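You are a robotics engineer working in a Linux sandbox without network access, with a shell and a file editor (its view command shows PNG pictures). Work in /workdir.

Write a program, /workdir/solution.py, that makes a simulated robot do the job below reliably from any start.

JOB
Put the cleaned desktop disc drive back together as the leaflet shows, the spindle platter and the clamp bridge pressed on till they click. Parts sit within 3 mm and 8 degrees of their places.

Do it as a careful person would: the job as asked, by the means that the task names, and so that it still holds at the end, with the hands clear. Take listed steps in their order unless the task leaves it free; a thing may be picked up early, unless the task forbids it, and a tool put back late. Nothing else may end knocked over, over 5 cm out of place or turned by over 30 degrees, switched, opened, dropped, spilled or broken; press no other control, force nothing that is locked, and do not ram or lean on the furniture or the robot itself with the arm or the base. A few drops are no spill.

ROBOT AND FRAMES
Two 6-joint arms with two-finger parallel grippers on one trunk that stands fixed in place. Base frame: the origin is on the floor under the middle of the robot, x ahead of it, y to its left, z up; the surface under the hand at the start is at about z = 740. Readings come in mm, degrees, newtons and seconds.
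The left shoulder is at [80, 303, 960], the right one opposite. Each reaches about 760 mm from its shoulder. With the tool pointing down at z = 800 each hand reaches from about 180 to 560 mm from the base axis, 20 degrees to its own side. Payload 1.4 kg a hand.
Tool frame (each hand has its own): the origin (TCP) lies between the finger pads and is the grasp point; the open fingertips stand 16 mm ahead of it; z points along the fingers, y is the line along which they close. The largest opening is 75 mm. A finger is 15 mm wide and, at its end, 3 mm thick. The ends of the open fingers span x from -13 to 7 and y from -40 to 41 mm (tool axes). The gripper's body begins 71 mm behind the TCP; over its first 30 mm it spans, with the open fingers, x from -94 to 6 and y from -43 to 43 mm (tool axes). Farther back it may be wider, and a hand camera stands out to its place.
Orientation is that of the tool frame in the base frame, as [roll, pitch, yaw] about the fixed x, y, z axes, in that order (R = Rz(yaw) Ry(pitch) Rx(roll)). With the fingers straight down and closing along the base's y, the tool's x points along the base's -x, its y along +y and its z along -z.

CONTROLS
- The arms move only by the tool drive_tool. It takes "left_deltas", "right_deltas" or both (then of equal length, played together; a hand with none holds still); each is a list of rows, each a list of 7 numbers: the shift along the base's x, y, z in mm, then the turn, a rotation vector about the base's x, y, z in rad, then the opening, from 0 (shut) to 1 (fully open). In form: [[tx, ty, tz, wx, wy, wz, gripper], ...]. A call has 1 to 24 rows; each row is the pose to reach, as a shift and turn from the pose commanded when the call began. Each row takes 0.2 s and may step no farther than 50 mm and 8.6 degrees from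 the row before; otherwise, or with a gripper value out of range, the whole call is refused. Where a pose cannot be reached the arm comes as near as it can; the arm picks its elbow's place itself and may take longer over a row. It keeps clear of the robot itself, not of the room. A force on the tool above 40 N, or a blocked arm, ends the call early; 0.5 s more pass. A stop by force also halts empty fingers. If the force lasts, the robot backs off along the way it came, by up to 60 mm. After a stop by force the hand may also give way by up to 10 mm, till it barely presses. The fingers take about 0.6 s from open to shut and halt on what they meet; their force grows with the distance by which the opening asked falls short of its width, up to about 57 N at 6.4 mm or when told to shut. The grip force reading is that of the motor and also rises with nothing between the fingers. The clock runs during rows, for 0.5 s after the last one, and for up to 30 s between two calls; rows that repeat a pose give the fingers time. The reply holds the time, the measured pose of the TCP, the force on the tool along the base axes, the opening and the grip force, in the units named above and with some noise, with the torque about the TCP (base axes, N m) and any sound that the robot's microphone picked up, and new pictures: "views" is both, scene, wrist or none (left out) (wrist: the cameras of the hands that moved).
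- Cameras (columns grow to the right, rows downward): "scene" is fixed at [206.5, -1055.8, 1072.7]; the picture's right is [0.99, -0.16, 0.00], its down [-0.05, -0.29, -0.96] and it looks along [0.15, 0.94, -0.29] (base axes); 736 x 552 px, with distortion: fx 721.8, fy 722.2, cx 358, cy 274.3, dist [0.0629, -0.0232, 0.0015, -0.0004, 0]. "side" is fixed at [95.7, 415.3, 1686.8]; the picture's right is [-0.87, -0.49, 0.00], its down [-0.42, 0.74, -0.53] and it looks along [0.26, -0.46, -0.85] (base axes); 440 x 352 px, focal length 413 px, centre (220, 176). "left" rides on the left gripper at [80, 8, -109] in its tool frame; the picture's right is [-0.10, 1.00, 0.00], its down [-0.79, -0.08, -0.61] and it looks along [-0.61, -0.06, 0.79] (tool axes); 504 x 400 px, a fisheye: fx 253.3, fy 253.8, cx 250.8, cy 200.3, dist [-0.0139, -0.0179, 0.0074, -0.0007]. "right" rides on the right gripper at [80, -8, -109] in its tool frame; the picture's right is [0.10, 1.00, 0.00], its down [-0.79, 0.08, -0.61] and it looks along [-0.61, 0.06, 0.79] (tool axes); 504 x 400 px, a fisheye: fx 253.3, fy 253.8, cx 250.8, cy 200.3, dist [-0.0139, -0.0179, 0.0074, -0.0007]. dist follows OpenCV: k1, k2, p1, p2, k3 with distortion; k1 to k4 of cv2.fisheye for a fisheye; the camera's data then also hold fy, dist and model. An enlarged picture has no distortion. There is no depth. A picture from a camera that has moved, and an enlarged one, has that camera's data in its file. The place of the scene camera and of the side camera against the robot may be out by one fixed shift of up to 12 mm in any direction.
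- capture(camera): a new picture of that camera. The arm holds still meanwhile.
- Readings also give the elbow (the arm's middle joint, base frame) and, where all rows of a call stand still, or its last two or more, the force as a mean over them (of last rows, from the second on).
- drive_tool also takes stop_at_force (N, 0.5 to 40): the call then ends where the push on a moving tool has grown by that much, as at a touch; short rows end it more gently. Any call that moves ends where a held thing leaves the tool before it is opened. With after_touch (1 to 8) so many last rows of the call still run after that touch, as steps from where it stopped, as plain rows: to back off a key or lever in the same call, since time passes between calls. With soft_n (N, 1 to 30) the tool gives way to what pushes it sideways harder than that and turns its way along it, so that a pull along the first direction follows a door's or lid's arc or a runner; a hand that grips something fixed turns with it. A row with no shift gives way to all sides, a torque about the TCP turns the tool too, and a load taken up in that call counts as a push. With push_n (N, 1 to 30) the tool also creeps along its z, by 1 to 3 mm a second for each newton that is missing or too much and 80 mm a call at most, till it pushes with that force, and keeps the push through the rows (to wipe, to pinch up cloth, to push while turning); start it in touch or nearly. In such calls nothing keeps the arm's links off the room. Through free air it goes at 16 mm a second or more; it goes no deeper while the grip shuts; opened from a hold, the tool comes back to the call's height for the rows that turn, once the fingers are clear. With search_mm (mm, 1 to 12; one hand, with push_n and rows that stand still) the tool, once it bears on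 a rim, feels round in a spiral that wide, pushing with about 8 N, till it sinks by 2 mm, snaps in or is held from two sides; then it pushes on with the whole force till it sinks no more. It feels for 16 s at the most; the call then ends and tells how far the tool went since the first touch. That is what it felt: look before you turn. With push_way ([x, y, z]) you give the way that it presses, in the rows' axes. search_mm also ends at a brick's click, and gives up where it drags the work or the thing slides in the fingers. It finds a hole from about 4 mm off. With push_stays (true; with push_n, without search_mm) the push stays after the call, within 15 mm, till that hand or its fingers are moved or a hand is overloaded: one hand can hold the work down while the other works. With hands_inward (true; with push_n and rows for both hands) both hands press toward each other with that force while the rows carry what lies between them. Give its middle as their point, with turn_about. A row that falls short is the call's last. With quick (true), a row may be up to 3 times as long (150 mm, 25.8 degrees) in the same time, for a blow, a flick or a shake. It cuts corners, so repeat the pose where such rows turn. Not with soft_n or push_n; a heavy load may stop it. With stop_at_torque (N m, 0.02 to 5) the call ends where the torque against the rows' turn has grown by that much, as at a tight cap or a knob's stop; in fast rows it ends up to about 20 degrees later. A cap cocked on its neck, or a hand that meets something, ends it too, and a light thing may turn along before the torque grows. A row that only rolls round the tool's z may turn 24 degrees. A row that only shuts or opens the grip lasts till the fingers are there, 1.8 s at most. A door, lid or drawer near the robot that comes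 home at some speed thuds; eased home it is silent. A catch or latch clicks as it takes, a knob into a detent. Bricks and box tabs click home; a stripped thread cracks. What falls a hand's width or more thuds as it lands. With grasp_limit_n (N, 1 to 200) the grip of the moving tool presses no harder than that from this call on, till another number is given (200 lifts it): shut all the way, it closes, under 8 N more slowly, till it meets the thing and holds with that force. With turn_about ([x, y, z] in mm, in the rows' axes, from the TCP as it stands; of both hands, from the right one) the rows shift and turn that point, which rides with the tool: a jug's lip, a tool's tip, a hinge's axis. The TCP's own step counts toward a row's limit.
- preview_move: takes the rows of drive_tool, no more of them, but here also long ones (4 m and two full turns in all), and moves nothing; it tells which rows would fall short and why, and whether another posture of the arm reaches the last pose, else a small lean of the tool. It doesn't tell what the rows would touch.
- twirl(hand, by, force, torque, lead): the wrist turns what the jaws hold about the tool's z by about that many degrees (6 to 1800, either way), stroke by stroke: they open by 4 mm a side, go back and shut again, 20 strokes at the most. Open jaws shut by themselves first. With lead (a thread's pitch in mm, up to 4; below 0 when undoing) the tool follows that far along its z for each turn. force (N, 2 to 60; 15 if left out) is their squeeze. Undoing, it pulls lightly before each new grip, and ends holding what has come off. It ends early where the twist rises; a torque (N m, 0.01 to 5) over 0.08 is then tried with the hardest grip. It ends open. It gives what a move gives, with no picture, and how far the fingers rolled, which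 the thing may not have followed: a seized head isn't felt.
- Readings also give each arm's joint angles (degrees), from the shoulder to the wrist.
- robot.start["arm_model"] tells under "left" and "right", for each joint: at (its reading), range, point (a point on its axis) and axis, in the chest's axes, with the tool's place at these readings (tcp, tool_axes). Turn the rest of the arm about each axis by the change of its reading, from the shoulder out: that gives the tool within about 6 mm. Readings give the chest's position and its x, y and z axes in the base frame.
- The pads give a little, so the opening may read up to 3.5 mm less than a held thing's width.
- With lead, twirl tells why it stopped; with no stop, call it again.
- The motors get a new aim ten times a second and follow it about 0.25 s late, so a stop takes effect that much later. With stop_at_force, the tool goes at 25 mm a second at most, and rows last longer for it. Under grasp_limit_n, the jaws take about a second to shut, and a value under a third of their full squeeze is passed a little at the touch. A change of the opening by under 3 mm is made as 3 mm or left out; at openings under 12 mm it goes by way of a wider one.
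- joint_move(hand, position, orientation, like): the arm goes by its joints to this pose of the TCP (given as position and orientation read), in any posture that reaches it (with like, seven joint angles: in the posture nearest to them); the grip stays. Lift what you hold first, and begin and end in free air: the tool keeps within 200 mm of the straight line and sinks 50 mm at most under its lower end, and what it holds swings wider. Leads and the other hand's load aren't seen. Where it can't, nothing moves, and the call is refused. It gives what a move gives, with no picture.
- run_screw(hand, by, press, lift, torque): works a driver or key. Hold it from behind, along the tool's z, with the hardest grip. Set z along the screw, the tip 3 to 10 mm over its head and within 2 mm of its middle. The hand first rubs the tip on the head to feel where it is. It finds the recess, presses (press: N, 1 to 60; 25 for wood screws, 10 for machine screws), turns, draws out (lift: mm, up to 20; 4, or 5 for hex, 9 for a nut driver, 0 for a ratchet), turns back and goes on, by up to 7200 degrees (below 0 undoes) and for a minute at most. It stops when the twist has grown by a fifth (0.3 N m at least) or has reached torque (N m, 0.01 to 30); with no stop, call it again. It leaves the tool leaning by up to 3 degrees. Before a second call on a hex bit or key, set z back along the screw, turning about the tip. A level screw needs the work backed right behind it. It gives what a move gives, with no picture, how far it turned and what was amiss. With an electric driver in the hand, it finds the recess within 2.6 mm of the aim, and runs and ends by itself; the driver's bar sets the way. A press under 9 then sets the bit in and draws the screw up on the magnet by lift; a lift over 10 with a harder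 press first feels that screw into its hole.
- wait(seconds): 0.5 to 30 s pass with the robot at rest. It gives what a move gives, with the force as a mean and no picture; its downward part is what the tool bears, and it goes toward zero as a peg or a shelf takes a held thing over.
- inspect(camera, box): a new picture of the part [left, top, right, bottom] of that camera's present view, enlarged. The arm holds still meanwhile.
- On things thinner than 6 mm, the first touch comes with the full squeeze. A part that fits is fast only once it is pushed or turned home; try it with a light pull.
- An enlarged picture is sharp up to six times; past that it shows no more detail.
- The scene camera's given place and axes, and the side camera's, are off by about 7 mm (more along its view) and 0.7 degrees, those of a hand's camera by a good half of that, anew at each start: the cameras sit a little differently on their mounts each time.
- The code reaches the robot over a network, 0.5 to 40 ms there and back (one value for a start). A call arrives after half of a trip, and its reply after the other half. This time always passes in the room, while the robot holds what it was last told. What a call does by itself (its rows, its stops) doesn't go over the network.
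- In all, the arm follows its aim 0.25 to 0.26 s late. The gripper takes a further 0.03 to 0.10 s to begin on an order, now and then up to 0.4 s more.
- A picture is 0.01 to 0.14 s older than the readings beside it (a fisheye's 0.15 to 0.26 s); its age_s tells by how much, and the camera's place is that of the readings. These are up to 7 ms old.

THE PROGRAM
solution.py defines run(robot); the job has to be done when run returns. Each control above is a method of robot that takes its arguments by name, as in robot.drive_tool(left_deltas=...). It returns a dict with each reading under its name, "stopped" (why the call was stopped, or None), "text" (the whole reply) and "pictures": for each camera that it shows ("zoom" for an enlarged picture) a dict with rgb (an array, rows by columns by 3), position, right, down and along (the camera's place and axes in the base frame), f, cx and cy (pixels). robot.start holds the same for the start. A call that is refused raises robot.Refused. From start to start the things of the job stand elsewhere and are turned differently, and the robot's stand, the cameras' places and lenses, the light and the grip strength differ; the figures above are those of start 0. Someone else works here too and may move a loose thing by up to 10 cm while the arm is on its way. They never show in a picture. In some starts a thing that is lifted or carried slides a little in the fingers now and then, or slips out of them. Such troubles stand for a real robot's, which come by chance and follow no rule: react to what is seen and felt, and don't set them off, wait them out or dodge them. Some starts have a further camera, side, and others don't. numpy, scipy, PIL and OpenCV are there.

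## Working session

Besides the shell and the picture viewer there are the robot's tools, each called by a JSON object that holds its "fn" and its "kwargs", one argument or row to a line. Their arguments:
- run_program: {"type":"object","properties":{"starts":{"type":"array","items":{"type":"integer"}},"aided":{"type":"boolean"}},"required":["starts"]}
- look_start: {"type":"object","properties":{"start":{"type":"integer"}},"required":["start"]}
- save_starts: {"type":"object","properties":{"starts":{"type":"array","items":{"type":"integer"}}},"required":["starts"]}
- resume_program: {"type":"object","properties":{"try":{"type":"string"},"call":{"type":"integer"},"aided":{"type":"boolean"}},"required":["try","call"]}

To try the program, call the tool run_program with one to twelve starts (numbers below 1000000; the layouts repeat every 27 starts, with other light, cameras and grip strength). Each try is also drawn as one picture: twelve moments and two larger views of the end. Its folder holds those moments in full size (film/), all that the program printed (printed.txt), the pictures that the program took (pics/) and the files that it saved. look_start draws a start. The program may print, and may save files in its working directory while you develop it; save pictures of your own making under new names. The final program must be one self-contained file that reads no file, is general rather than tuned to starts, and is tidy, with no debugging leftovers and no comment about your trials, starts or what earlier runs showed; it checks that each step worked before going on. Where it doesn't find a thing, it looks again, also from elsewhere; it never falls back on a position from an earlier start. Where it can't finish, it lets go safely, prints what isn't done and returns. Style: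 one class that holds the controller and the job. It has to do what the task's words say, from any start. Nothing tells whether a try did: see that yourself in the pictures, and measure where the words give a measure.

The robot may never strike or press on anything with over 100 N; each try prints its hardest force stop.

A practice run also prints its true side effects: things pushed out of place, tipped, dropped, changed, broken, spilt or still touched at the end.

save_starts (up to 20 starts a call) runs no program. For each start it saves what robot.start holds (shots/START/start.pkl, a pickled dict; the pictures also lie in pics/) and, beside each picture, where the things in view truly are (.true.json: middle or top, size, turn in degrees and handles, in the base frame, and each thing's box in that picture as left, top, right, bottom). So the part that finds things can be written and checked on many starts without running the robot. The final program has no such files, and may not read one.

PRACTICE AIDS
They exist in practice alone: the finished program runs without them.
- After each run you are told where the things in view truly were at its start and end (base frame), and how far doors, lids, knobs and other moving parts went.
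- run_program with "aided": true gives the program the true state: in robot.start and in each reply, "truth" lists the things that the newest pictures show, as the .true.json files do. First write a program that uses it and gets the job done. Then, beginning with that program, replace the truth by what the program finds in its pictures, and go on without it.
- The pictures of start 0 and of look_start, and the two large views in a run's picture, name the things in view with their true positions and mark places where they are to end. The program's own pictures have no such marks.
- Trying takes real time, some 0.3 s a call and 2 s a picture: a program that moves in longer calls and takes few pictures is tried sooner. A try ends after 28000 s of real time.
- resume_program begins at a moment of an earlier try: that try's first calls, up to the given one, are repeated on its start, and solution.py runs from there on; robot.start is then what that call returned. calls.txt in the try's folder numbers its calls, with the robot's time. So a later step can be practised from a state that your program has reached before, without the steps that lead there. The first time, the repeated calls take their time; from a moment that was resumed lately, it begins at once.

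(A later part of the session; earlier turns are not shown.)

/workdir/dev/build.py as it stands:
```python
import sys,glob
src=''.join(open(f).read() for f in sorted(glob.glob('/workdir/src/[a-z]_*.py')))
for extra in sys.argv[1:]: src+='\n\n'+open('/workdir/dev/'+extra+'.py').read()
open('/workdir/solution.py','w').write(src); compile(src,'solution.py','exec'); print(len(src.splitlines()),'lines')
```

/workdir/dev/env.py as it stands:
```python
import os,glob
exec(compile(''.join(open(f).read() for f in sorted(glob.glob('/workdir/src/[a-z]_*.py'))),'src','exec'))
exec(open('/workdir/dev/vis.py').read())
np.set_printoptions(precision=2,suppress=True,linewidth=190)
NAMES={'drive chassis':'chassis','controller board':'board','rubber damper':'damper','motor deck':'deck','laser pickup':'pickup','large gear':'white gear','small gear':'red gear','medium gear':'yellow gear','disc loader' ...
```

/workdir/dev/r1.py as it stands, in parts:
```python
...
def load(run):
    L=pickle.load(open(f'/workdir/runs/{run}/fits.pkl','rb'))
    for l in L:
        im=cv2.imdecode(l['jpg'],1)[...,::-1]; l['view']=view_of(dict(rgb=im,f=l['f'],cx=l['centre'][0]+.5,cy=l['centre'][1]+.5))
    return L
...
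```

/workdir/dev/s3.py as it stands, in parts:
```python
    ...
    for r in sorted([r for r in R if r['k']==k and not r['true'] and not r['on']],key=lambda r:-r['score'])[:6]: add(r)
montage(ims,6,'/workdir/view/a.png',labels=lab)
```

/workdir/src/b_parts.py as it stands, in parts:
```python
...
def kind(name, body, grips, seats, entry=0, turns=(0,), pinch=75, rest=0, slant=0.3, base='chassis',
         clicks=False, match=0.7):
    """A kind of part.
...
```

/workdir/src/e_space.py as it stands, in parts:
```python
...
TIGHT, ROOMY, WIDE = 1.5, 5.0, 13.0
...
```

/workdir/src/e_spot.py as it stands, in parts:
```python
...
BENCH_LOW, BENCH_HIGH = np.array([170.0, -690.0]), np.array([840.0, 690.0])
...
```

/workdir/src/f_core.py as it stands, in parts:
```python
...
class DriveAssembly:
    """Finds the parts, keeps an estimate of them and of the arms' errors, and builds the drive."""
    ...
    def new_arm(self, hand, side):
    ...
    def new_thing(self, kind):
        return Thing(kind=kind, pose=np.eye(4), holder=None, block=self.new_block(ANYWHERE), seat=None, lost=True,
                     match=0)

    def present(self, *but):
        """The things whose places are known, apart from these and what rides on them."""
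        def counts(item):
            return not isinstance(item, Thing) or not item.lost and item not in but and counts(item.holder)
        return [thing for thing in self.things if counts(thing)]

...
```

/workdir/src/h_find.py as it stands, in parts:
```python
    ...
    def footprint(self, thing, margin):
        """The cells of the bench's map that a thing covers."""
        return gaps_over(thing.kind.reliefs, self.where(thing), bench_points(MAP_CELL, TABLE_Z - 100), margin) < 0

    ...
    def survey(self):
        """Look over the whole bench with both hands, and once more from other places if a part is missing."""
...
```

View /workdir/start0/pics/000_scene.png

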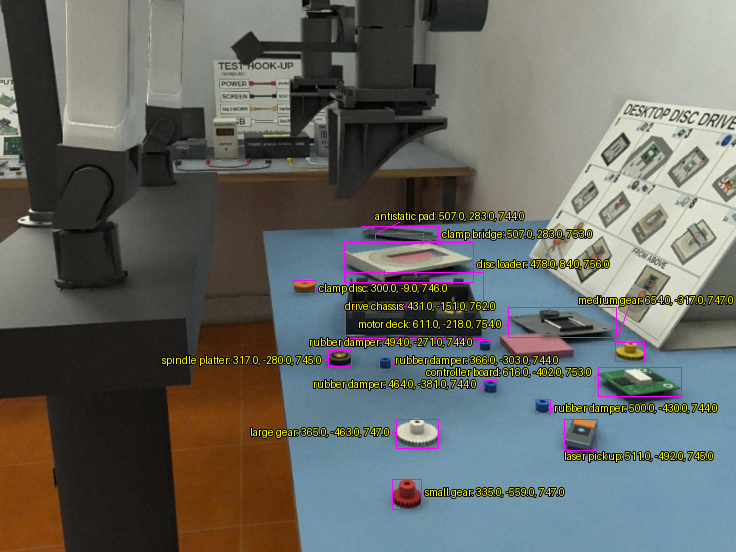

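```bash
cd /workdir && ls runs/019_start21 | grep -v '^f[0-9]' ; cat runs/019_start21/printed.txt | head -40; ls runs/022_start3 | grep -v '^f[0-9]'; cat dev/e3.py
```

```text
calls.txt
film
film.png
fits.pkl
log.txt
pics
press.pkl
printed.txt
solution.py
  seated board [-0.6 -0.4  0.7] [-0.   0.4  0. ] t=39
  seated damper [ 0.1 -0.   0.3] [-0.1 -0.1 47.7] t=65
  seated damper [-0.1  0.4  0.1] [   0.1    0.  -131.5] t=92
  seated damper [-0.7 -1.9  6.3] [ -0.6   0.1 -41.9] t=120
  seated damper [ 0.3 -0.5 -0. ] [  0.2  -0.3 -71.8] t=150
  seated yellow gear [-0.  -0.5  0.1] [  0.1   0.2 107. ] t=183
  seated red gear [-0.1  0.  -0. ] [ 0.   0.  72.9] t=214
  seated white gear [ 1.9 -3.1 17.1] [-0.7 -0.5  0.3] t=252
  seated deck [-0.   0.3  1.5] [-0.5  1.6 -0.2] t=283
  pressed 30 [0.9, 0.6, 11.7] True
  seated platter [ 0.2 -0.4 -1.3] [  0.6  -0.7 108.5] t=316
  seated pickup [ 0.1  0.7 -0.7] [ 0.2  0.5 -0.1] t=349
  seated loader [ 0.5 -2.2  5. ] [-1.   1.  -0.1] t=423
  pressed 70 [-5.9, 5.9, 24.3] True
  seated bridge [-0.8  0.2  1. ] [ 0.2 -0.3  0.1] t=458
  seated clamp [-0.1  0.6 -0.2] [-0.3 -0.1 71.8] t=492
calls.txt
film
film.png
log.txt
map.png
pics
printed.txt
solution.py
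survey.pkl
exec(open('/workdir/dev/env.py').read())
from scipy.optimize import least_squares
def truth_pose(t):
    zc=t['centre'][2]-t['size'][2]/2 if t['tilt'] else t['foot_top_z'][0]
    return pose([t['centre'][0],t['centre'][1],zc],yaw=t['yaw'])
class Rb: pass
r=Rb(); j=None; OUT=[]
_ta=tool_at
def tool_at(arm,joints,errors=None):
    errors=arm.errors if errors is None else errors; t=_ta(arm,joints,errors); e=errors.copy(); e[3:6]=0; t[:3,3]=_ta(arm,joints,e)[:3,3]; return t
np.set_printoptions(precision=1)
for f in sorted(glob.glob('/workdir/runs/022_start*/survey.pkl')):
    D=pickle.load(open(f,'rb')); r.start=D['start']
    if j is None: j=DriveAssembly(r)
    j.robot=r; T={}
    for t in r.start['truth']:
        if t['name'] in NAMES and not t['tilt']: T.setdefault(NAMES[t['name']],[]).append(truth_pose(t))
    for hand,side in (('left',1),('right',-1)):
        arm=j.new_arm(hand,side); en=[e for e in D['entries'] if e[0]==hand and (e[2]<0 or (j.things[e[2]].kind.name in T and j.things[e[2]].kind.name not in('damper','bridge')))]
        sd=ARM_DOUBTS.copy(); sd[ZEROS]=np.radians(5); sd[BASE][:3]=15; sd[PLAY]=1e-4
        def res(x):
            arm.errors=x*sd; R=[x]
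            for _,q,i,fd in en:
                cam=j.camera(arm,q); P=tool_at(arm,q) if i<0 else T[j.things[i].kind.name][0]
                e=inverse(cam)@P; a,b=e[:3,3],fd['place'][:3,3]; d=np.linalg.norm(b)
                R.append((unit(a)-unit(b))*d/(.3 if i<0 else 1.5)); R.append([(np.linalg.norm(a)-d)/(1 if i<0 else .015*d)])
                if i<0: R.append(step_between(e,fd['place'])[3:]/np.radians(.4))
            return np.concatenate(R)
        s=least_squares(res,np.zeros(len(sd)),loss='soft_l1',f_scale=2,max_nfev=12); res(s.x); e=arm.errors
        tool=pose((400,side*200,790))@DOWNWARD; q=backward(arm.links,tool)[0]; t=tool_at(arm,q)
        print(f.split('/')[-2][9:],hand[0],len(en),'cost %.1f %.1f'%(np.sum(s.fun[33:]**2),np.sum(s.fun[:33]**2)),'Z',np.degrees(e[ZEROS]),'B',e[BASE][:3],'G',np.degrees(e[GAINS]),'M',e[MOUNT][:3],'tcp',t[:3,3]-tool[:3,3],np.degrees(rotation_vector(t[:3,:3]@tool[:3,:3].T)))
        OUT.append(e)
np.save('/tmp/errs.npy',OUT); print(np.std(OUT,0)/ARM_DOUBTS)
```

```bash
cd /workdir && export OMP_NUM_THREADS=1 OPENBLAS_NUM_THREADS=1 && python3 dev/build.py debug x8
```

```text
1555 lines
```

{"fn": "run_program", "kwargs": {
  "starts": [0,1,22,23,24,25,26,6,12,13],
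  "aided": true
}}

```text
start 0: the program ran to its end; ended at 68 s after 105 calls; force stops 0; side effects: none; picture: runs/023_start0/film.png
truly, at the start (base frame, mm): drive chassis middle [431.0, -151.0, 762.0], turned 79.0 degrees; controller board middle [616.0, -402.0, 753.0], turned -82.0 degrees; rubber damper middle [494.0, -271.0, 744.0], turned 115.0 degrees; rubber damper middle [366.0, -303.0, 744.0], turned 124.0 degrees; rubber damper middle [464.0, -381.0, 744.0], turned 77.0 degrees; rubber damper middle [500.0, -430.0, 744.0], turned 104.0 degrees; motor deck middle [611.0, -218.0, 754.0], turned -176.0 degrees; laser pickup middle [511.0, -492.0, 745.0], turned 56.0 degrees; large gear middle [365.0, -463.0, 747.0], turned 48.0 degrees; small gear middle [335.0, -559.0, 747.0], turned 113.0 degrees; medium gear middle [654.0, -317.0, 747.0], turned 146.0 degrees; disc loader middle [478.0, 84.0, 756.0], turned -70.0 degrees; clamp disc middle [300.0, -9.0, 746.0], turned 24.0 degrees; spindle platter middle [317.0, -280.0, 745.0], turned 51.0 degrees; clamp bridge middle [507.0, 283.0, 753.0], turned -36.0 degrees; antistatic pad middle [507.0, 283.0, 744.0], turned -126.0 degrees
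truly, at the end (base frame, mm): drive chassis middle [431.0, -151.0, 762.0], turned 79.0 degrees; controller board middle [616.0, -402.0, 753.0], turned -82.0 degrees; rubber damper middle [494.0, -271.0, 744.0], turned 115.0 degrees; rubber damper middle [366.0, -303.0, 744.0], turned 124.0 degrees; rubber damper middle [464.0, -381.0, 744.0], turned 77.0 degrees; rubber damper middle [500.0, -430.0, 744.0], turned 104.0 degrees; motor deck middle [611.0, -218.0, 754.0], turned -176.0 degrees; laser pickup middle [511.0, -492.0, 745.0], turned 56.0 degrees; large gear middle [365.0, -463.0, 747.0], turned 48.0 degrees; small gear middle [335.0, -559.0, 747.0], turned 113.0 degrees; medium gear middle [654.0, -317.0, 747.0], turned 146.0 degrees; disc loader middle [478.0, 84.0, 756.0], turned -70.0 degrees; clamp disc middle [300.0, -9.0, 746.0], turned 24.0 degrees; spindle platter middle [317.0, -280.0, 745.0], turned 51.0 degrees; clamp bridge middle [507.0, 283.0, 753.0], turned -36.0 degrees; antistatic pad middle [553.0, -284.0, 745.0], turned -89.0 degrees
lost [] off [] t=63 real 202

start 1: the program ran to its end; ended at 129 s after 190 calls; force stops 0; side effects: none; picture: runs/023_start1/film.png
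truly, at the start (base frame, mm): drive chassis middle [585.0, -37.0, 762.0], turned 173.0 degrees; controller board middle [475.0, -360.0, 753.0], turned -107.0 degrees; rubber damper middle [465.0, -58.0, 744.0], turned 169.0 degrees; rubber damper middle [450.0, -288.0, 744.0], turned -173.0 degrees; rubber damper middle [495.0, -465.0, 745.0], turned 114.0 degrees; rubber damper middle [611.0, -176.0, 744.0], turned -84.0 degrees; motor deck middle [514.0, -496.0, 754.0], turned 107.0 degrees; laser pickup middle [425.0, -188.0, 745.0], turned 105.0 degrees; large gear middle [392.0, -4.0, 747.0], turned -38.0 degrees; small gear middle [387.0, -481.0, 747.0], turned -54.0 degrees; medium gear middle [348.0, -207.0, 747.0], turned 116.0 degrees; disc loader middle [552.0, 180.0, 756.0], turned -89.0 degrees; clamp disc middle [429.0, 163.0, 746.0], turned 166.0 degrees; spindle platter middle [744.0, -285.0, 745.0], turned 61.0 degrees; clamp bridge middle [451.0, 320.0, 753.0], turned -18.0 degrees; antistatic pad middle [475.0, -360.0, 744.0], turned -107.0 degrees
truly, at the end (base frame, mm): drive chassis middle [585.0, -37.0, 762.0], turned 173.0 degrees; controller board middle [475.0, -360.0, 753.0], turned -107.0 degrees; rubber damper middle [465.0, -58.0, 744.0], turned 169.0 degrees; rubber damper middle [450.0, -288.0, 744.0], turned -173.0 degrees; rubber damper middle [495.0, -465.0, 745.0], turned 114.0 degrees; rubber damper middle [611.0, -176.0, 744.0], turned -84.0 degrees; motor deck middle [514.0, -496.0, 754.0], turned 107.0 degrees; laser pickup middle [425.0, -188.0, 745.0], turned 105.0 degrees; large gear middle [392.0, -4.0, 747.0], turned -38.0 degrees; small gear middle [387.0, -481.0, 747.0], turned -54.0 degrees; medium gear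 middle [348.0, -207.0, 747.0], turned 116.0 degrees; disc loader middle [552.0, 180.0, 756.0], turned -89.0 degrees; clamp disc middle [429.0, 163.0, 746.0], turned 166.0 degrees; spindle platter middle [744.0, -285.0, 745.0], turned 61.0 degrees; clamp bridge middle [451.0, 320.0, 753.0], turned -18.0 degrees; antistatic pad middle [475.0, -360.0, 744.0], turned -107.0 degrees
lost ['damper'] off ['damper [-43.  176.8  -0.1] 0'] t=125 real 315

start 22: the program ran to its end; ended at 68 s after 97 calls; force stops 0; side effects: none; picture: runs/023_start22/film.png
truly, at the start (base frame, mm): drive chassis middle [468.0, 136.0, 762.0], turned 87.0 degrees; controller board middle [516.0, -214.0, 753.0], turned -96.0 degrees; rubber damper middle [370.0, -136.0, 744.0], turned -147.0 degrees; rubber damper middle [603.0, -74.0, 744.0], turned 107.0 degrees; rubber damper middle [633.0, -67.0, 744.0], turned 88.0 degrees; rubber damper middle [299.0, 139.0, 744.0], turned 171.0 degrees; motor deck middle [387.0, -239.0, 748.0], turned -100.0 degrees; laser pickup middle [637.0, -284.0, 745.0], turned 24.0 degrees; large gear middle [305.0, 247.0, 747.0], turned -146.0 degrees; small gear middle [393.0, -30.0, 747.0], turned 76.0 degrees; medium gear middle [434.0, -67.0, 747.0], turned -179.0 degrees; disc loader middle [498.0, 302.0, 756.0], turned -95.0 degrees; clamp disc middle [310.0, 406.0, 746.0], turned 94.0 degrees; spindle platter middle [343.0, -52.0, 745.0], turned -86.0 degrees; clamp bridge middle [514.0, 466.0, 753.0], turned 11.0 degrees; antistatic pad middle [502.0, 302.0, 747.0], turned -95.0 degrees
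truly, at the end (base frame, mm): drive chassis middle [468.0, 136.0, 762.0], turned 87.0 degrees; controller board middle [516.0, -214.0, 753.0], turned -96.0 degrees; rubber damper middle [370.0, -136.0, 744.0], turned -147.0 degrees; rubber damper middle [603.0, -74.0, 744.0], turned 107.0 degrees; rubber damper middle [633.0, -67.0, 744.0], turned 88.0 degrees; rubber damper middle [299.0, 139.0, 744.0], turned 171.0 degrees; motor deck middle [387.0, -239.0, 748.0], turned -100.0 degrees; laser pickup middle [637.0, -284.0, 745.0], turned 24.0 degrees; large gear middle [305.0, 247.0, 747.0], turned -146.0 degrees; small gear middle [393.0, -30.0, 747.0], turned 76.0 degrees; medium gear middle [434.0, -67.0, 747.0], turned -179.0 degrees; disc loader middle [498.0, 302.0, 756.0], turned -95.0 degrees; clamp disc middle [310.0, 406.0, 746.0], turned 94.0 degrees; spindle platter middle [343.0, -52.0, 745.0], turned -86.0 degrees; clamp bridge middle [514.0, 466.0, 753.0], turned 11.0 degrees; flat return box lid flap middle [468.0, -557.0, 741.0], turned to 0.0 degrees (shut 90.0, open 0.0)
truly, parts that move: flat return box lid flap turns from 90 (shut) to 0 (open) degrees: 0 at the start, 0 to 0 on the way, 0 at the end
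lost [] off [] t=64 real 197

start 23: the program ran to its end; ended at 65 s after 103 calls; force stops 0; side effects: none; picture: runs/023_start23/film.png
truly, at the start (base frame, mm): drive chassis middle [346.0, 173.0, 762.0], turned -94.0 degrees; controller board middle [576.0, -174.0, 753.0], turned -91.0 degrees; rubber damper middle [287.0, -71.0, 744.0], turned 110.0 degrees; rubber damper middle [349.0, 37.0, 744.0], turned 32.0 degrees; rubber damper middle [421.0, -213.0, 744.0], turned -28.0 degrees; rubber damper middle [360.0, -141.0, 744.0], turned -76.0 degrees; motor deck middle [521.0, -43.0, 756.0], turned -82.0 degrees; laser pickup middle [298.0, 22.0, 745.0], turned 123.0 degrees; large gear middle [521.0, 99.0, 747.0], turned 171.0 degrees; small gear middle [399.0, -129.0, 747.0], turned -111.0 degrees; medium gear middle [690.0, -172.0, 747.0], turned 99.0 degrees; disc loader middle [482.0, 346.0, 756.0], turned -94.0 degrees; clamp disc middle [502.0, 206.0, 746.0], turned -133.0 degrees; spindle platter middle [290.0, -286.0, 745.0], turned -38.0 degrees; clamp bridge middle [459.0, 515.0, 753.0], turned 19.0 degrees; flat return box left lid wing middle [361.0, -597.0, 741.0], turned to 0.0 degrees (shut 90.0, open 0.0)
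truly, at the end (base frame, mm): drive chassis middle [346.0, 173.0, 762.0], turned -94.0 degrees; controller board middle [576.0, -174.0, 753.0], turned -91.0 degrees; rubber damper middle [287.0, -71.0, 744.0], turned 110.0 degrees; rubber damper middle [349.0, 37.0, 744.0], turned 32.0 degrees; rubber damper middle [421.0, -213.0, 744.0], turned -28.0 degrees; rubber damper middle [360.0, -141.0, 744.0], turned -76.0 degrees; motor deck middle [521.0, -43.0, 756.0], turned -82.0 degrees; laser pickup middle [298.0, 22.0, 745.0], turned 123.0 degrees; large gear middle [521.0, 99.0, 747.0], turned 171.0 degrees; small gear middle [399.0, -129.0, 747.0], turned -111.0 degrees; medium gear middle [690.0, -172.0, 747.0], turned 99.0 degrees; disc loader middle [482.0, 346.0, 756.0], turned -94.0 degrees; clamp disc middle [502.0, 206.0, 746.0], turned -133.0 degrees; spindle platter middle [290.0, -286.0, 745.0], turned -38.0 degrees; clamp bridge middle [459.0, 515.0, 753.0], turned 19.0 degrees; flat return box lid flap middle [468.0, -507.0, 741.0], turned to 0.0 degrees (shut 90.0, open 0.0)
truly, parts that move: flat return box left lid wing turns from 90 (shut) to 0 (open) degrees: 0 at the start, 0 to 0 on the way, 0 at the end; flat return box lid flap turns from 90 (shut) to 0 (open) degrees: 0 at the start, 0 to 0 on the way, 0 at the end
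lost [] off [] t=60 real 196

start 24: the program ran to its end; ended at 63 s after 98 calls; force stops 0; side effects: none; picture: runs/023_start24/film.png
truly, at the start (base frame, mm): drive chassis middle [353.0, 172.0, 762.0], turned 96.0 degrees; controller board middle [595.0, -201.0, 753.0], turned -87.0 degrees; rubber damper middle [293.0, -225.0, 744.0], turned -85.0 degrees; rubber damper middle [504.0, 120.0, 744.0], turned 68.0 degrees; rubber damper middle [530.0, 86.0, 744.0], turned -107.0 degrees; rubber damper middle [290.0, -80.0, 744.0], turned -42.0 degrees; motor deck middle [543.0, -52.0, 758.0], turned 6.0 degrees; laser pickup middle [486.0, -241.0, 745.0], turned -67.0 degrees; large gear middle [369.0, -122.0, 747.0], turned 159.0 degrees; small gear middle [436.0, -221.0, 747.0], turned 96.0 degrees; medium gear middle [659.0, -149.0, 747.0], turned 101.0 degrees; disc loader middle [536.0, 360.0, 756.0], turned -101.0 degrees; clamp disc middle [522.0, 179.0, 746.0], turned -168.0 degrees; spindle platter middle [410.0, 21.0, 745.0], turned 131.0 degrees; clamp bridge middle [580.0, 517.0, 753.0], turned -8.0 degrees; flat return box left lid wing middle [361.0, -597.0, 741.0], turned to 0.0 degrees (shut 90.0, open 0.0)
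truly, at the end (base frame, mm): drive chassis middle [353.0, 172.0, 762.0], turned 96.0 degrees; controller board middle [595.0, -201.0, 753.0], turned -87.0 degrees; rubber damper middle [293.0, -225.0, 744.0], turned -85.0 degrees; rubber damper middle [504.0, 120.0, 744.0], turned 68.0 degrees; rubber damper middle [530.0, 86.0, 744.0], turned -107.0 degrees; rubber damper middle [290.0, -80.0, 744.0], turned -42.0 degrees; motor deck middle [543.0, -52.0, 758.0], turned 6.0 degrees; laser pickup middle [486.0, -241.0, 745.0], turned -67.0 degrees; large gear middle [369.0, -122.0, 747.0], turned 159.0 degrees; small gear middle [436.0, -221.0, 747.0], turned 96.0 degrees; medium gear middle [659.0, -149.0, 747.0], turned 101.0 degrees; disc loader middle [536.0, 360.0, 756.0], turned -101.0 degrees; clamp disc middle [522.0, 179.0, 746.0], turned -168.0 degrees; spindle platter middle [410.0, 21.0, 745.0], turned 131.0 degrees; clamp bridge middle [580.0, 517.0, 753.0], turned -8.0 degrees; flat return box lid flap middle [468.0, -507.0, 741.0], turned to 0.0 degrees (shut 90.0, open 0.0)
truly, parts that move: flat return box left lid wing turns from 90 (shut) to 0 (open) degrees: 0 at the start, 0 to 0 on the way, 0 at the end; flat return box lid flap turns from 90 (shut) to 0 (open) degrees: 0 at the start, 0 to 0 on the way, 0 at the end
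lost [] off [] t=59 real 184

start 25: the program ran to its end; ended at 67 s after 100 calls; force stops 0; side effects: none; picture: runs/023_start25/film.png
truly, at the start (base frame, mm): drive chassis middle [515.0, -62.0, 762.0], turned 23.0 degrees; controller board middle [516.0, -409.0, 753.0], turned -91.0 degrees; rubber damper middle [375.0, -143.0, 744.0], turned 121.0 degrees; rubber damper middle [284.0, -30.0, 744.0], turned 19.0 degrees; rubber damper middle [416.0, -380.0, 744.0], turned -159.0 degrees; rubber damper middle [479.0, -355.0, 744.0], turned 35.0 degrees; motor deck middle [492.0, -267.0, 758.0], turned -94.0 degrees; laser pickup middle [509.0, -536.0, 745.0], turned -48.0 degrees; large gear middle [325.0, -345.0, 747.0], turned 115.0 degrees; small gear middle [352.0, -85.0, 747.0], turned 127.0 degrees; medium gear middle [358.0, -33.0, 747.0], turned -119.0 degrees; disc loader middle [473.0, 135.0, 756.0], turned -90.0 degrees; clamp disc middle [331.0, 27.0, 746.0], turned -112.0 degrees; spindle platter middle [318.0, -409.0, 745.0], turned -116.0 degrees; clamp bridge middle [560.0, 284.0, 753.0], turned -34.0 degrees; antistatic pad middle [477.0, 135.0, 747.0], turned -90.0 degrees
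truly, at the end (base frame, mm): drive chassis middle [515.0, -62.0, 762.0], turned 23.0 degrees; controller board middle [516.0, -409.0, 753.0], turned -91.0 degrees; rubber damper middle [375.0, -143.0, 744.0], turned 121.0 degrees; rubber damper middle [284.0, -30.0, 744.0], turned 19.0 degrees; rubber damper middle [416.0, -380.0, 744.0], turned -159.0 degrees; rubber damper middle [479.0, -355.0, 744.0], turned 35.0 degrees; motor deck middle [492.0, -267.0, 758.0], turned -94.0 degrees; laser pickup middle [509.0, -536.0, 745.0], turned -48.0 degrees; large gear middle [325.0, -345.0, 747.0], turned 115.0 degrees; small gear middle [352.0, -85.0, 747.0], turned 127.0 degrees; medium gear middle [358.0, -33.0, 747.0], turned -119.0 degrees; disc loader middle [473.0, 135.0, 756.0], turned -90.0 degrees; clamp disc middle [331.0, 27.0, 746.0], turned -112.0 degrees; spindle platter middle [318.0, -409.0, 745.0], turned -116.0 degrees; clamp bridge middle [560.0, 284.0, 753.0], turned -34.0 degrees; antistatic pad middle [516.0, -409.0, 744.0], turned -91.0 degrees
lost [] off [] t=62 real 195

start 26: the program ran to its end; ended at 67 s after 92 calls; force stops 0; side effects: none; picture: runs/023_start26/film.png
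truly, at the start (base frame, mm): drive chassis middle [461.0, 25.0, 762.0], turned 100.0 degrees; controller board middle [538.0, -316.0, 753.0], turned -99.0 degrees; rubber damper middle [259.0, -220.0, 744.0], turned -137.0 degrees; rubber damper middle [343.0, 24.0, 744.0], turned 94.0 degrees; rubber damper middle [307.0, -63.0, 744.0], turned -99.0 degrees; rubber damper middle [306.0, -488.0, 744.0], turned -45.0 degrees; motor deck middle [461.0, -198.0, 758.0], turned -156.0 degrees; laser pickup middle [422.0, -310.0, 745.0], turned 94.0 degrees; large gear middle [359.0, -201.0, 747.0], turned -87.0 degrees; small gear middle [323.0, -360.0, 747.0], turned 41.0 degrees; medium gear middle [576.0, -162.0, 747.0], turned 106.0 degrees; disc loader middle [456.0, 215.0, 756.0], turned -87.0 degrees; clamp disc middle [251.0, 47.0, 746.0], turned 107.0 degrees; spindle platter middle [524.0, -100.0, 745.0], turned -144.0 degrees; clamp bridge middle [526.0, 359.0, 753.0], turned -18.0 degrees; antistatic pad middle [493.0, -185.0, 745.0], turned -90.0 degrees
truly, at the end (base frame, mm): drive chassis middle [461.0, 25.0, 762.0], turned 100.0 degrees; controller board middle [538.0, -316.0, 753.0], turned -99.0 degrees; rubber damper middle [259.0, -220.0, 744.0], turned -137.0 degrees; rubber damper middle [343.0, 24.0, 744.0], turned 94.0 degrees; rubber damper middle [307.0, -63.0, 744.0], turned -99.0 degrees; rubber damper middle [306.0, -488.0, 744.0], turned -45.0 degrees; motor deck middle [461.0, -198.0, 758.0], turned -156.0 degrees; laser pickup middle [422.0, -310.0, 745.0], turned 94.0 degrees; large gear middle [359.0, -201.0, 747.0], turned -87.0 degrees; small gear middle [323.0, -360.0, 747.0], turned 41.0 degrees; medium gear middle [576.0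, -162.0, 747.0], turned 106.0 degrees; disc loader middle [456.0, 215.0, 756.0], turned -87.0 degrees; clamp disc middle [251.0, 47.0, 746.0], turned 107.0 degrees; spindle platter middle [524.0, -100.0, 745.0], turned -144.0 degrees; clamp bridge middle [526.0, 359.0, 753.0], turned -18.0 degrees; antistatic pad middle [538.0, -316.0, 744.0], turned -99.0 degrees
lost [] off [] t=62 real 184

start 6: the program ran to its end; ended at 70 s after 99 calls; force stops 0; side effects: none; picture: runs/023_start6/film.png
truly, at the start (base frame, mm): drive chassis middle [482.0, -40.0, 762.0], turned -97.0 degrees; controller board middle [553.0, -331.0, 753.0], turned -88.0 degrees; rubber damper middle [653.0, -182.0, 744.0], turned 145.0 degrees; rubber damper middle [686.0, -234.0, 744.0], turned 166.0 degrees; rubber damper middle [412.0, -215.0, 744.0], turned -22.0 degrees; rubber damper middle [769.0, -236.0, 744.0], turned 58.0 degrees; motor deck middle [468.0, -479.0, 748.0], turned -162.0 degrees; laser pickup middle [335.0, -180.0, 745.0], turned 90.0 degrees; large gear middle [672.0, -8.0, 747.0], turned -4.0 degrees; small gear middle [502.0, -184.0, 747.0], turned 26.0 degrees; medium gear middle [379.0, -319.0, 747.0], turned 93.0 degrees; disc loader middle [571.0, 147.0, 756.0], turned -72.0 degrees; clamp disc middle [343.0, -51.0, 746.0], turned 124.0 degrees; spindle platter middle [687.0, -417.0, 745.0], turned -99.0 degrees; clamp bridge middle [664.0, 284.0, 753.0], turned -3.0 degrees; antistatic pad middle [553.0, -331.0, 744.0], turned -88.0 degrees
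truly, at the end (base frame, mm): drive chassis middle [482.0, -40.0, 762.0], turned -97.0 degrees; controller board middle [553.0, -331.0, 753.0], turned -88.0 degrees; rubber damper middle [653.0, -182.0, 744.0], turned 145.0 degrees; rubber damper middle [686.0, -234.0, 744.0], turned 166.0 degrees; rubber damper middle [412.0, -215.0, 744.0], turned -22.0 degrees; rubber damper middle [769.0, -236.0, 744.0], turned 58.0 degrees; motor deck middle [468.0, -479.0, 748.0], turned -162.0 degrees; laser pickup middle [335.0, -180.0, 745.0], turned 90.0 degrees; large gear middle [672.0, -8.0, 747.0], turned -4.0 degrees; small gear middle [502.0, -184.0, 747.0], turned 26.0 degrees; medium gear middle [379.0, -319.0, 747.0], turned 93.0 degrees; disc loader middle [571.0, 147.0, 756.0], turned -72.0 degrees; clamp disc middle [343.0, -51.0, 746.0], turned 124.0 degrees; spindle platter middle [687.0, -417.0, 745.0], turned -99.0 degrees; clamp bridge middle [664.0, 284.0, 753.0], turned -3.0 degrees; antistatic pad middle [553.0, -331.0, 744.0], turned -88.0 degrees
lost [] off [] t=65 real 194

start 12: the program ran to its end; ended at 68 s after 100 calls; force stops 0; side effects: none; picture: runs/023_start12/film.png
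truly, at the start (base frame, mm): drive chassis middle [503.0, -100.0, 762.0], turned -92.0 degrees; controller board middle [627.0, -314.0, 753.0], turned -93.0 degrees; rubber damper middle [464.0, -401.0, 744.0], turned 28.0 degrees; rubber damper middle [623.0, -190.0, 744.0], turned 57.0 degrees; rubber damper middle [618.0, -240.0, 744.0], turned -133.0 degrees; rubber damper middle [313.0, -371.0, 744.0], turned 28.0 degrees; motor deck middle [507.0, -274.0, 758.0], turned 106.0 degrees; laser pickup middle [384.0, -538.0, 745.0], turned -40.0 degrees; large gear middle [350.0, -299.0, 747.0], turned -123.0 degrees; small gear middle [567.0, -502.0, 747.0], turned -166.0 degrees; medium gear middle [287.0, -196.0, 747.0], turned 168.0 degrees; disc loader middle [352.0, 93.0, 746.0], turned 178.0 degrees; clamp disc middle [373.0, -37.0, 746.0], turned 55.0 degrees; spindle platter middle [365.0, -442.0, 745.0], turned -119.0 degrees; clamp bridge middle [438.0, 275.0, 753.0], turned -8.0 degrees; antistatic pad middle [493.0, 100.0, 747.0], turned -90.0 degrees
truly, at the end (base frame, mm): drive chassis middle [503.0, -100.0, 762.0], turned -92.0 degrees; controller board middle [627.0, -314.0, 753.0], turned -93.0 degrees; rubber damper middle [464.0, -401.0, 744.0], turned 28.0 degrees; rubber damper middle [313.0, -371.0, 744.0], turned 28.0 degrees; motor deck middle [507.0, -274.0, 758.0], turned 106.0 degrees; laser pickup middle [384.0, -538.0, 745.0], turned -40.0 degrees; large gear middle [350.0, -299.0, 747.0], turned -123.0 degrees; small gear middle [567.0, -502.0, 747.0], turned -166.0 degrees; medium gear middle [287.0, -196.0, 747.0], turned 168.0 degrees; disc loader middle [352.0, 93.0, 746.0], turned 178.0 degrees; clamp disc middle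 [373.0, -37.0, 746.0], turned 55.0 degrees; spindle platter middle [365.0, -442.0, 745.0], turned -119.0 degrees; clamp bridge middle [438.0, 275.0, 753.0], turned -8.0 degrees; antistatic pad middle [498.0, -294.0, 745.0], turned -105.0 degrees; antistatic pad middle [438.0, 275.0, 744.0], turned -98.0 degrees; antistatic pad middle [627.0, -314.0, 744.0], turned -93.0 degrees
lost [] off [] t=62 real 191

start 13: the program ran to its end; ended at 66 s after 105 calls; force stops 0; side effects: none; picture: runs/023_start13/film.png
truly, at the start (base frame, mm): drive chassis middle [654.0, -20.0, 762.0], turned -169.0 degrees; controller board middle [622.0, -357.0, 753.0], turned -100.0 degrees; rubber damper middle [569.0, -245.0, 744.0], turned -177.0 degrees; rubber damper middle [527.0, -352.0, 744.0], turned -81.0 degrees; rubber damper middle [487.0, -406.0, 744.0], turned 27.0 degrees; rubber damper middle [510.0, -486.0, 744.0], turned 112.0 degrees; motor deck middle [480.0, -208.0, 748.0], turned 168.0 degrees; laser pickup middle [556.0, -403.0, 745.0], turned 77.0 degrees; large gear middle [467.0, -98.0, 747.0], turned -60.0 degrees; small gear middle [574.0, -203.0, 747.0], turned -32.0 degrees; medium gear middle [605.0, -434.0, 747.0], turned -103.0 degrees; disc loader middle [435.0, 61.0, 746.0], turned 170.0 degrees; clamp disc middle [465.0, 241.0, 746.0], turned 128.0 degrees; spindle platter middle [395.0, -424.0, 745.0], turned 59.0 degrees; clamp bridge middle [513.0, 314.0, 753.0], turned 5.0 degrees; antistatic pad middle [643.0, -235.0, 745.0], turned -90.0 degrees
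truly, at the end (base frame, mm): drive chassis middle [654.0, -20.0, 762.0], turned -169.0 degrees; controller board middle [622.0, -357.0, 753.0], turned -100.0 degrees; rubber damper middle [569.0, -245.0, 744.0], turned -177.0 degrees; rubber damper middle [527.0, -352.0, 744.0], turned -81.0 degrees; rubber damper middle [487.0, -406.0, 744.0], turned 27.0 degrees; rubber damper middle [510.0, -486.0, 744.0], turned 112.0 degrees; motor deck middle [480.0, -208.0, 748.0], turned 168.0 degrees; laser pickup middle [556.0, -403.0, 745.0], turned 77.0 degrees; large gear middle [467.0, -98.0, 747.0], turned -60.0 degrees; small gear middle [574.0, -203.0, 747.0], turned -32.0 degrees; medium gear middle [605.0, -434.0, 747.0], turned -103.0 degrees; disc loader middle [435.0, 61.0, 746.0], turned 170.0 degrees; clamp disc middle [465.0, 241.0, 746.0], turned 128.0 degrees; spindle platter middle [395.0, -424.0, 745.0], turned 59.0 degrees; clamp bridge middle [513.0, 314.0, 753.0], turned 5.0 degrees; antistatic pad middle [513.0, 314.0, 744.0], turned -85.0 degrees
lost [] off [] t=62 real 202
```

```bash
cd /workdir && export OMP_NUM_THREADS=1 OPENBLAS_NUM_THREADS=1 && cat > dev/lay.py <<'E'
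exec(open('/workdir/dev/env.py').read())
import time,pickle,sys
class Rb: pass
_j=[None]
def layout(s,errors=True):
    f=sorted(glob.glob(f'/workdir/runs/02[0-3]_start{s}/survey.pkl'))[-1]; D=pickle.load(open(f,'rb'))
    r=Rb(); r.start=pickle.load(open(f'/workdir/shots/{s}/start.pkl','rb'))
    if _j[0] is None: _j[0]=DriveAssembly(r)
    j=_j[0]; j.robot=r; j.reply=r.start; j.doubt=np.zeros((0,0)); j.arms=[j.new_arm('left',1),j.new_arm('right',-1)]
    j.things=[j.new_thing(k) for k in j.kinds.values() for _ in k.seats or 'a']; j.chassis=j.things[0]
    for t,(n,p,lost) in zip(j.things,D['things']): assert n==t.kind.name; t.pose=p.copy(); t.lost=lost
    for a,e in zip(j.arms,D['errors']): a.errors=e.copy()*errors
    j.bare,j.tall=D['bare'].copy(),D['tall'].copy()
    return j
def picture(j):
    I=np.zeros((*j.bare.shape,3),np.uint8); I[j.bare]=(150,120,85); I[...,2]=np.maximum(I[...,2],np.minimum(255,(j.tall>0)*(100+j.tall/2)))
    for t in j.present(): I[j.footprint(t,TIGHT)]=t.kind.body.colours[0 if t.kind.name not in ('chassis',) and 'gear' not in t.kind.name else 1][::-1]
    I[int((400-BENCH_LOW[0])/4),::3]=255; I[::3,int(-BENCH_LOW[1]/4)]=255
    return I[::-1,::-1].copy()
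def sheet(ims,name,cols=4):
    while len(ims)%cols: ims.append(ims[0]*0)
    cv2.imwrite(name,np.vstack([np.hstack([np.pad(i,((2,2),(2,2),(0,0)),constant_values=255) for i in ims[k:k+cols]]) for k in range(0,len(ims),cols)]))
E
cat > /tmp/a.py <<'E'
exec(open('/workdir/dev/lay.py').read())
ims=[]
for s in range(27):
    I=picture(layout(s)); cv2.putText(I,str(s),(3,14),0,.5,(255,255,255),1); ims.append(I)
sheet(ims,'/workdir/view/a.png')
E
timeout 300 python3 /tmp/a.py && echo ok
```

```text
ok
```

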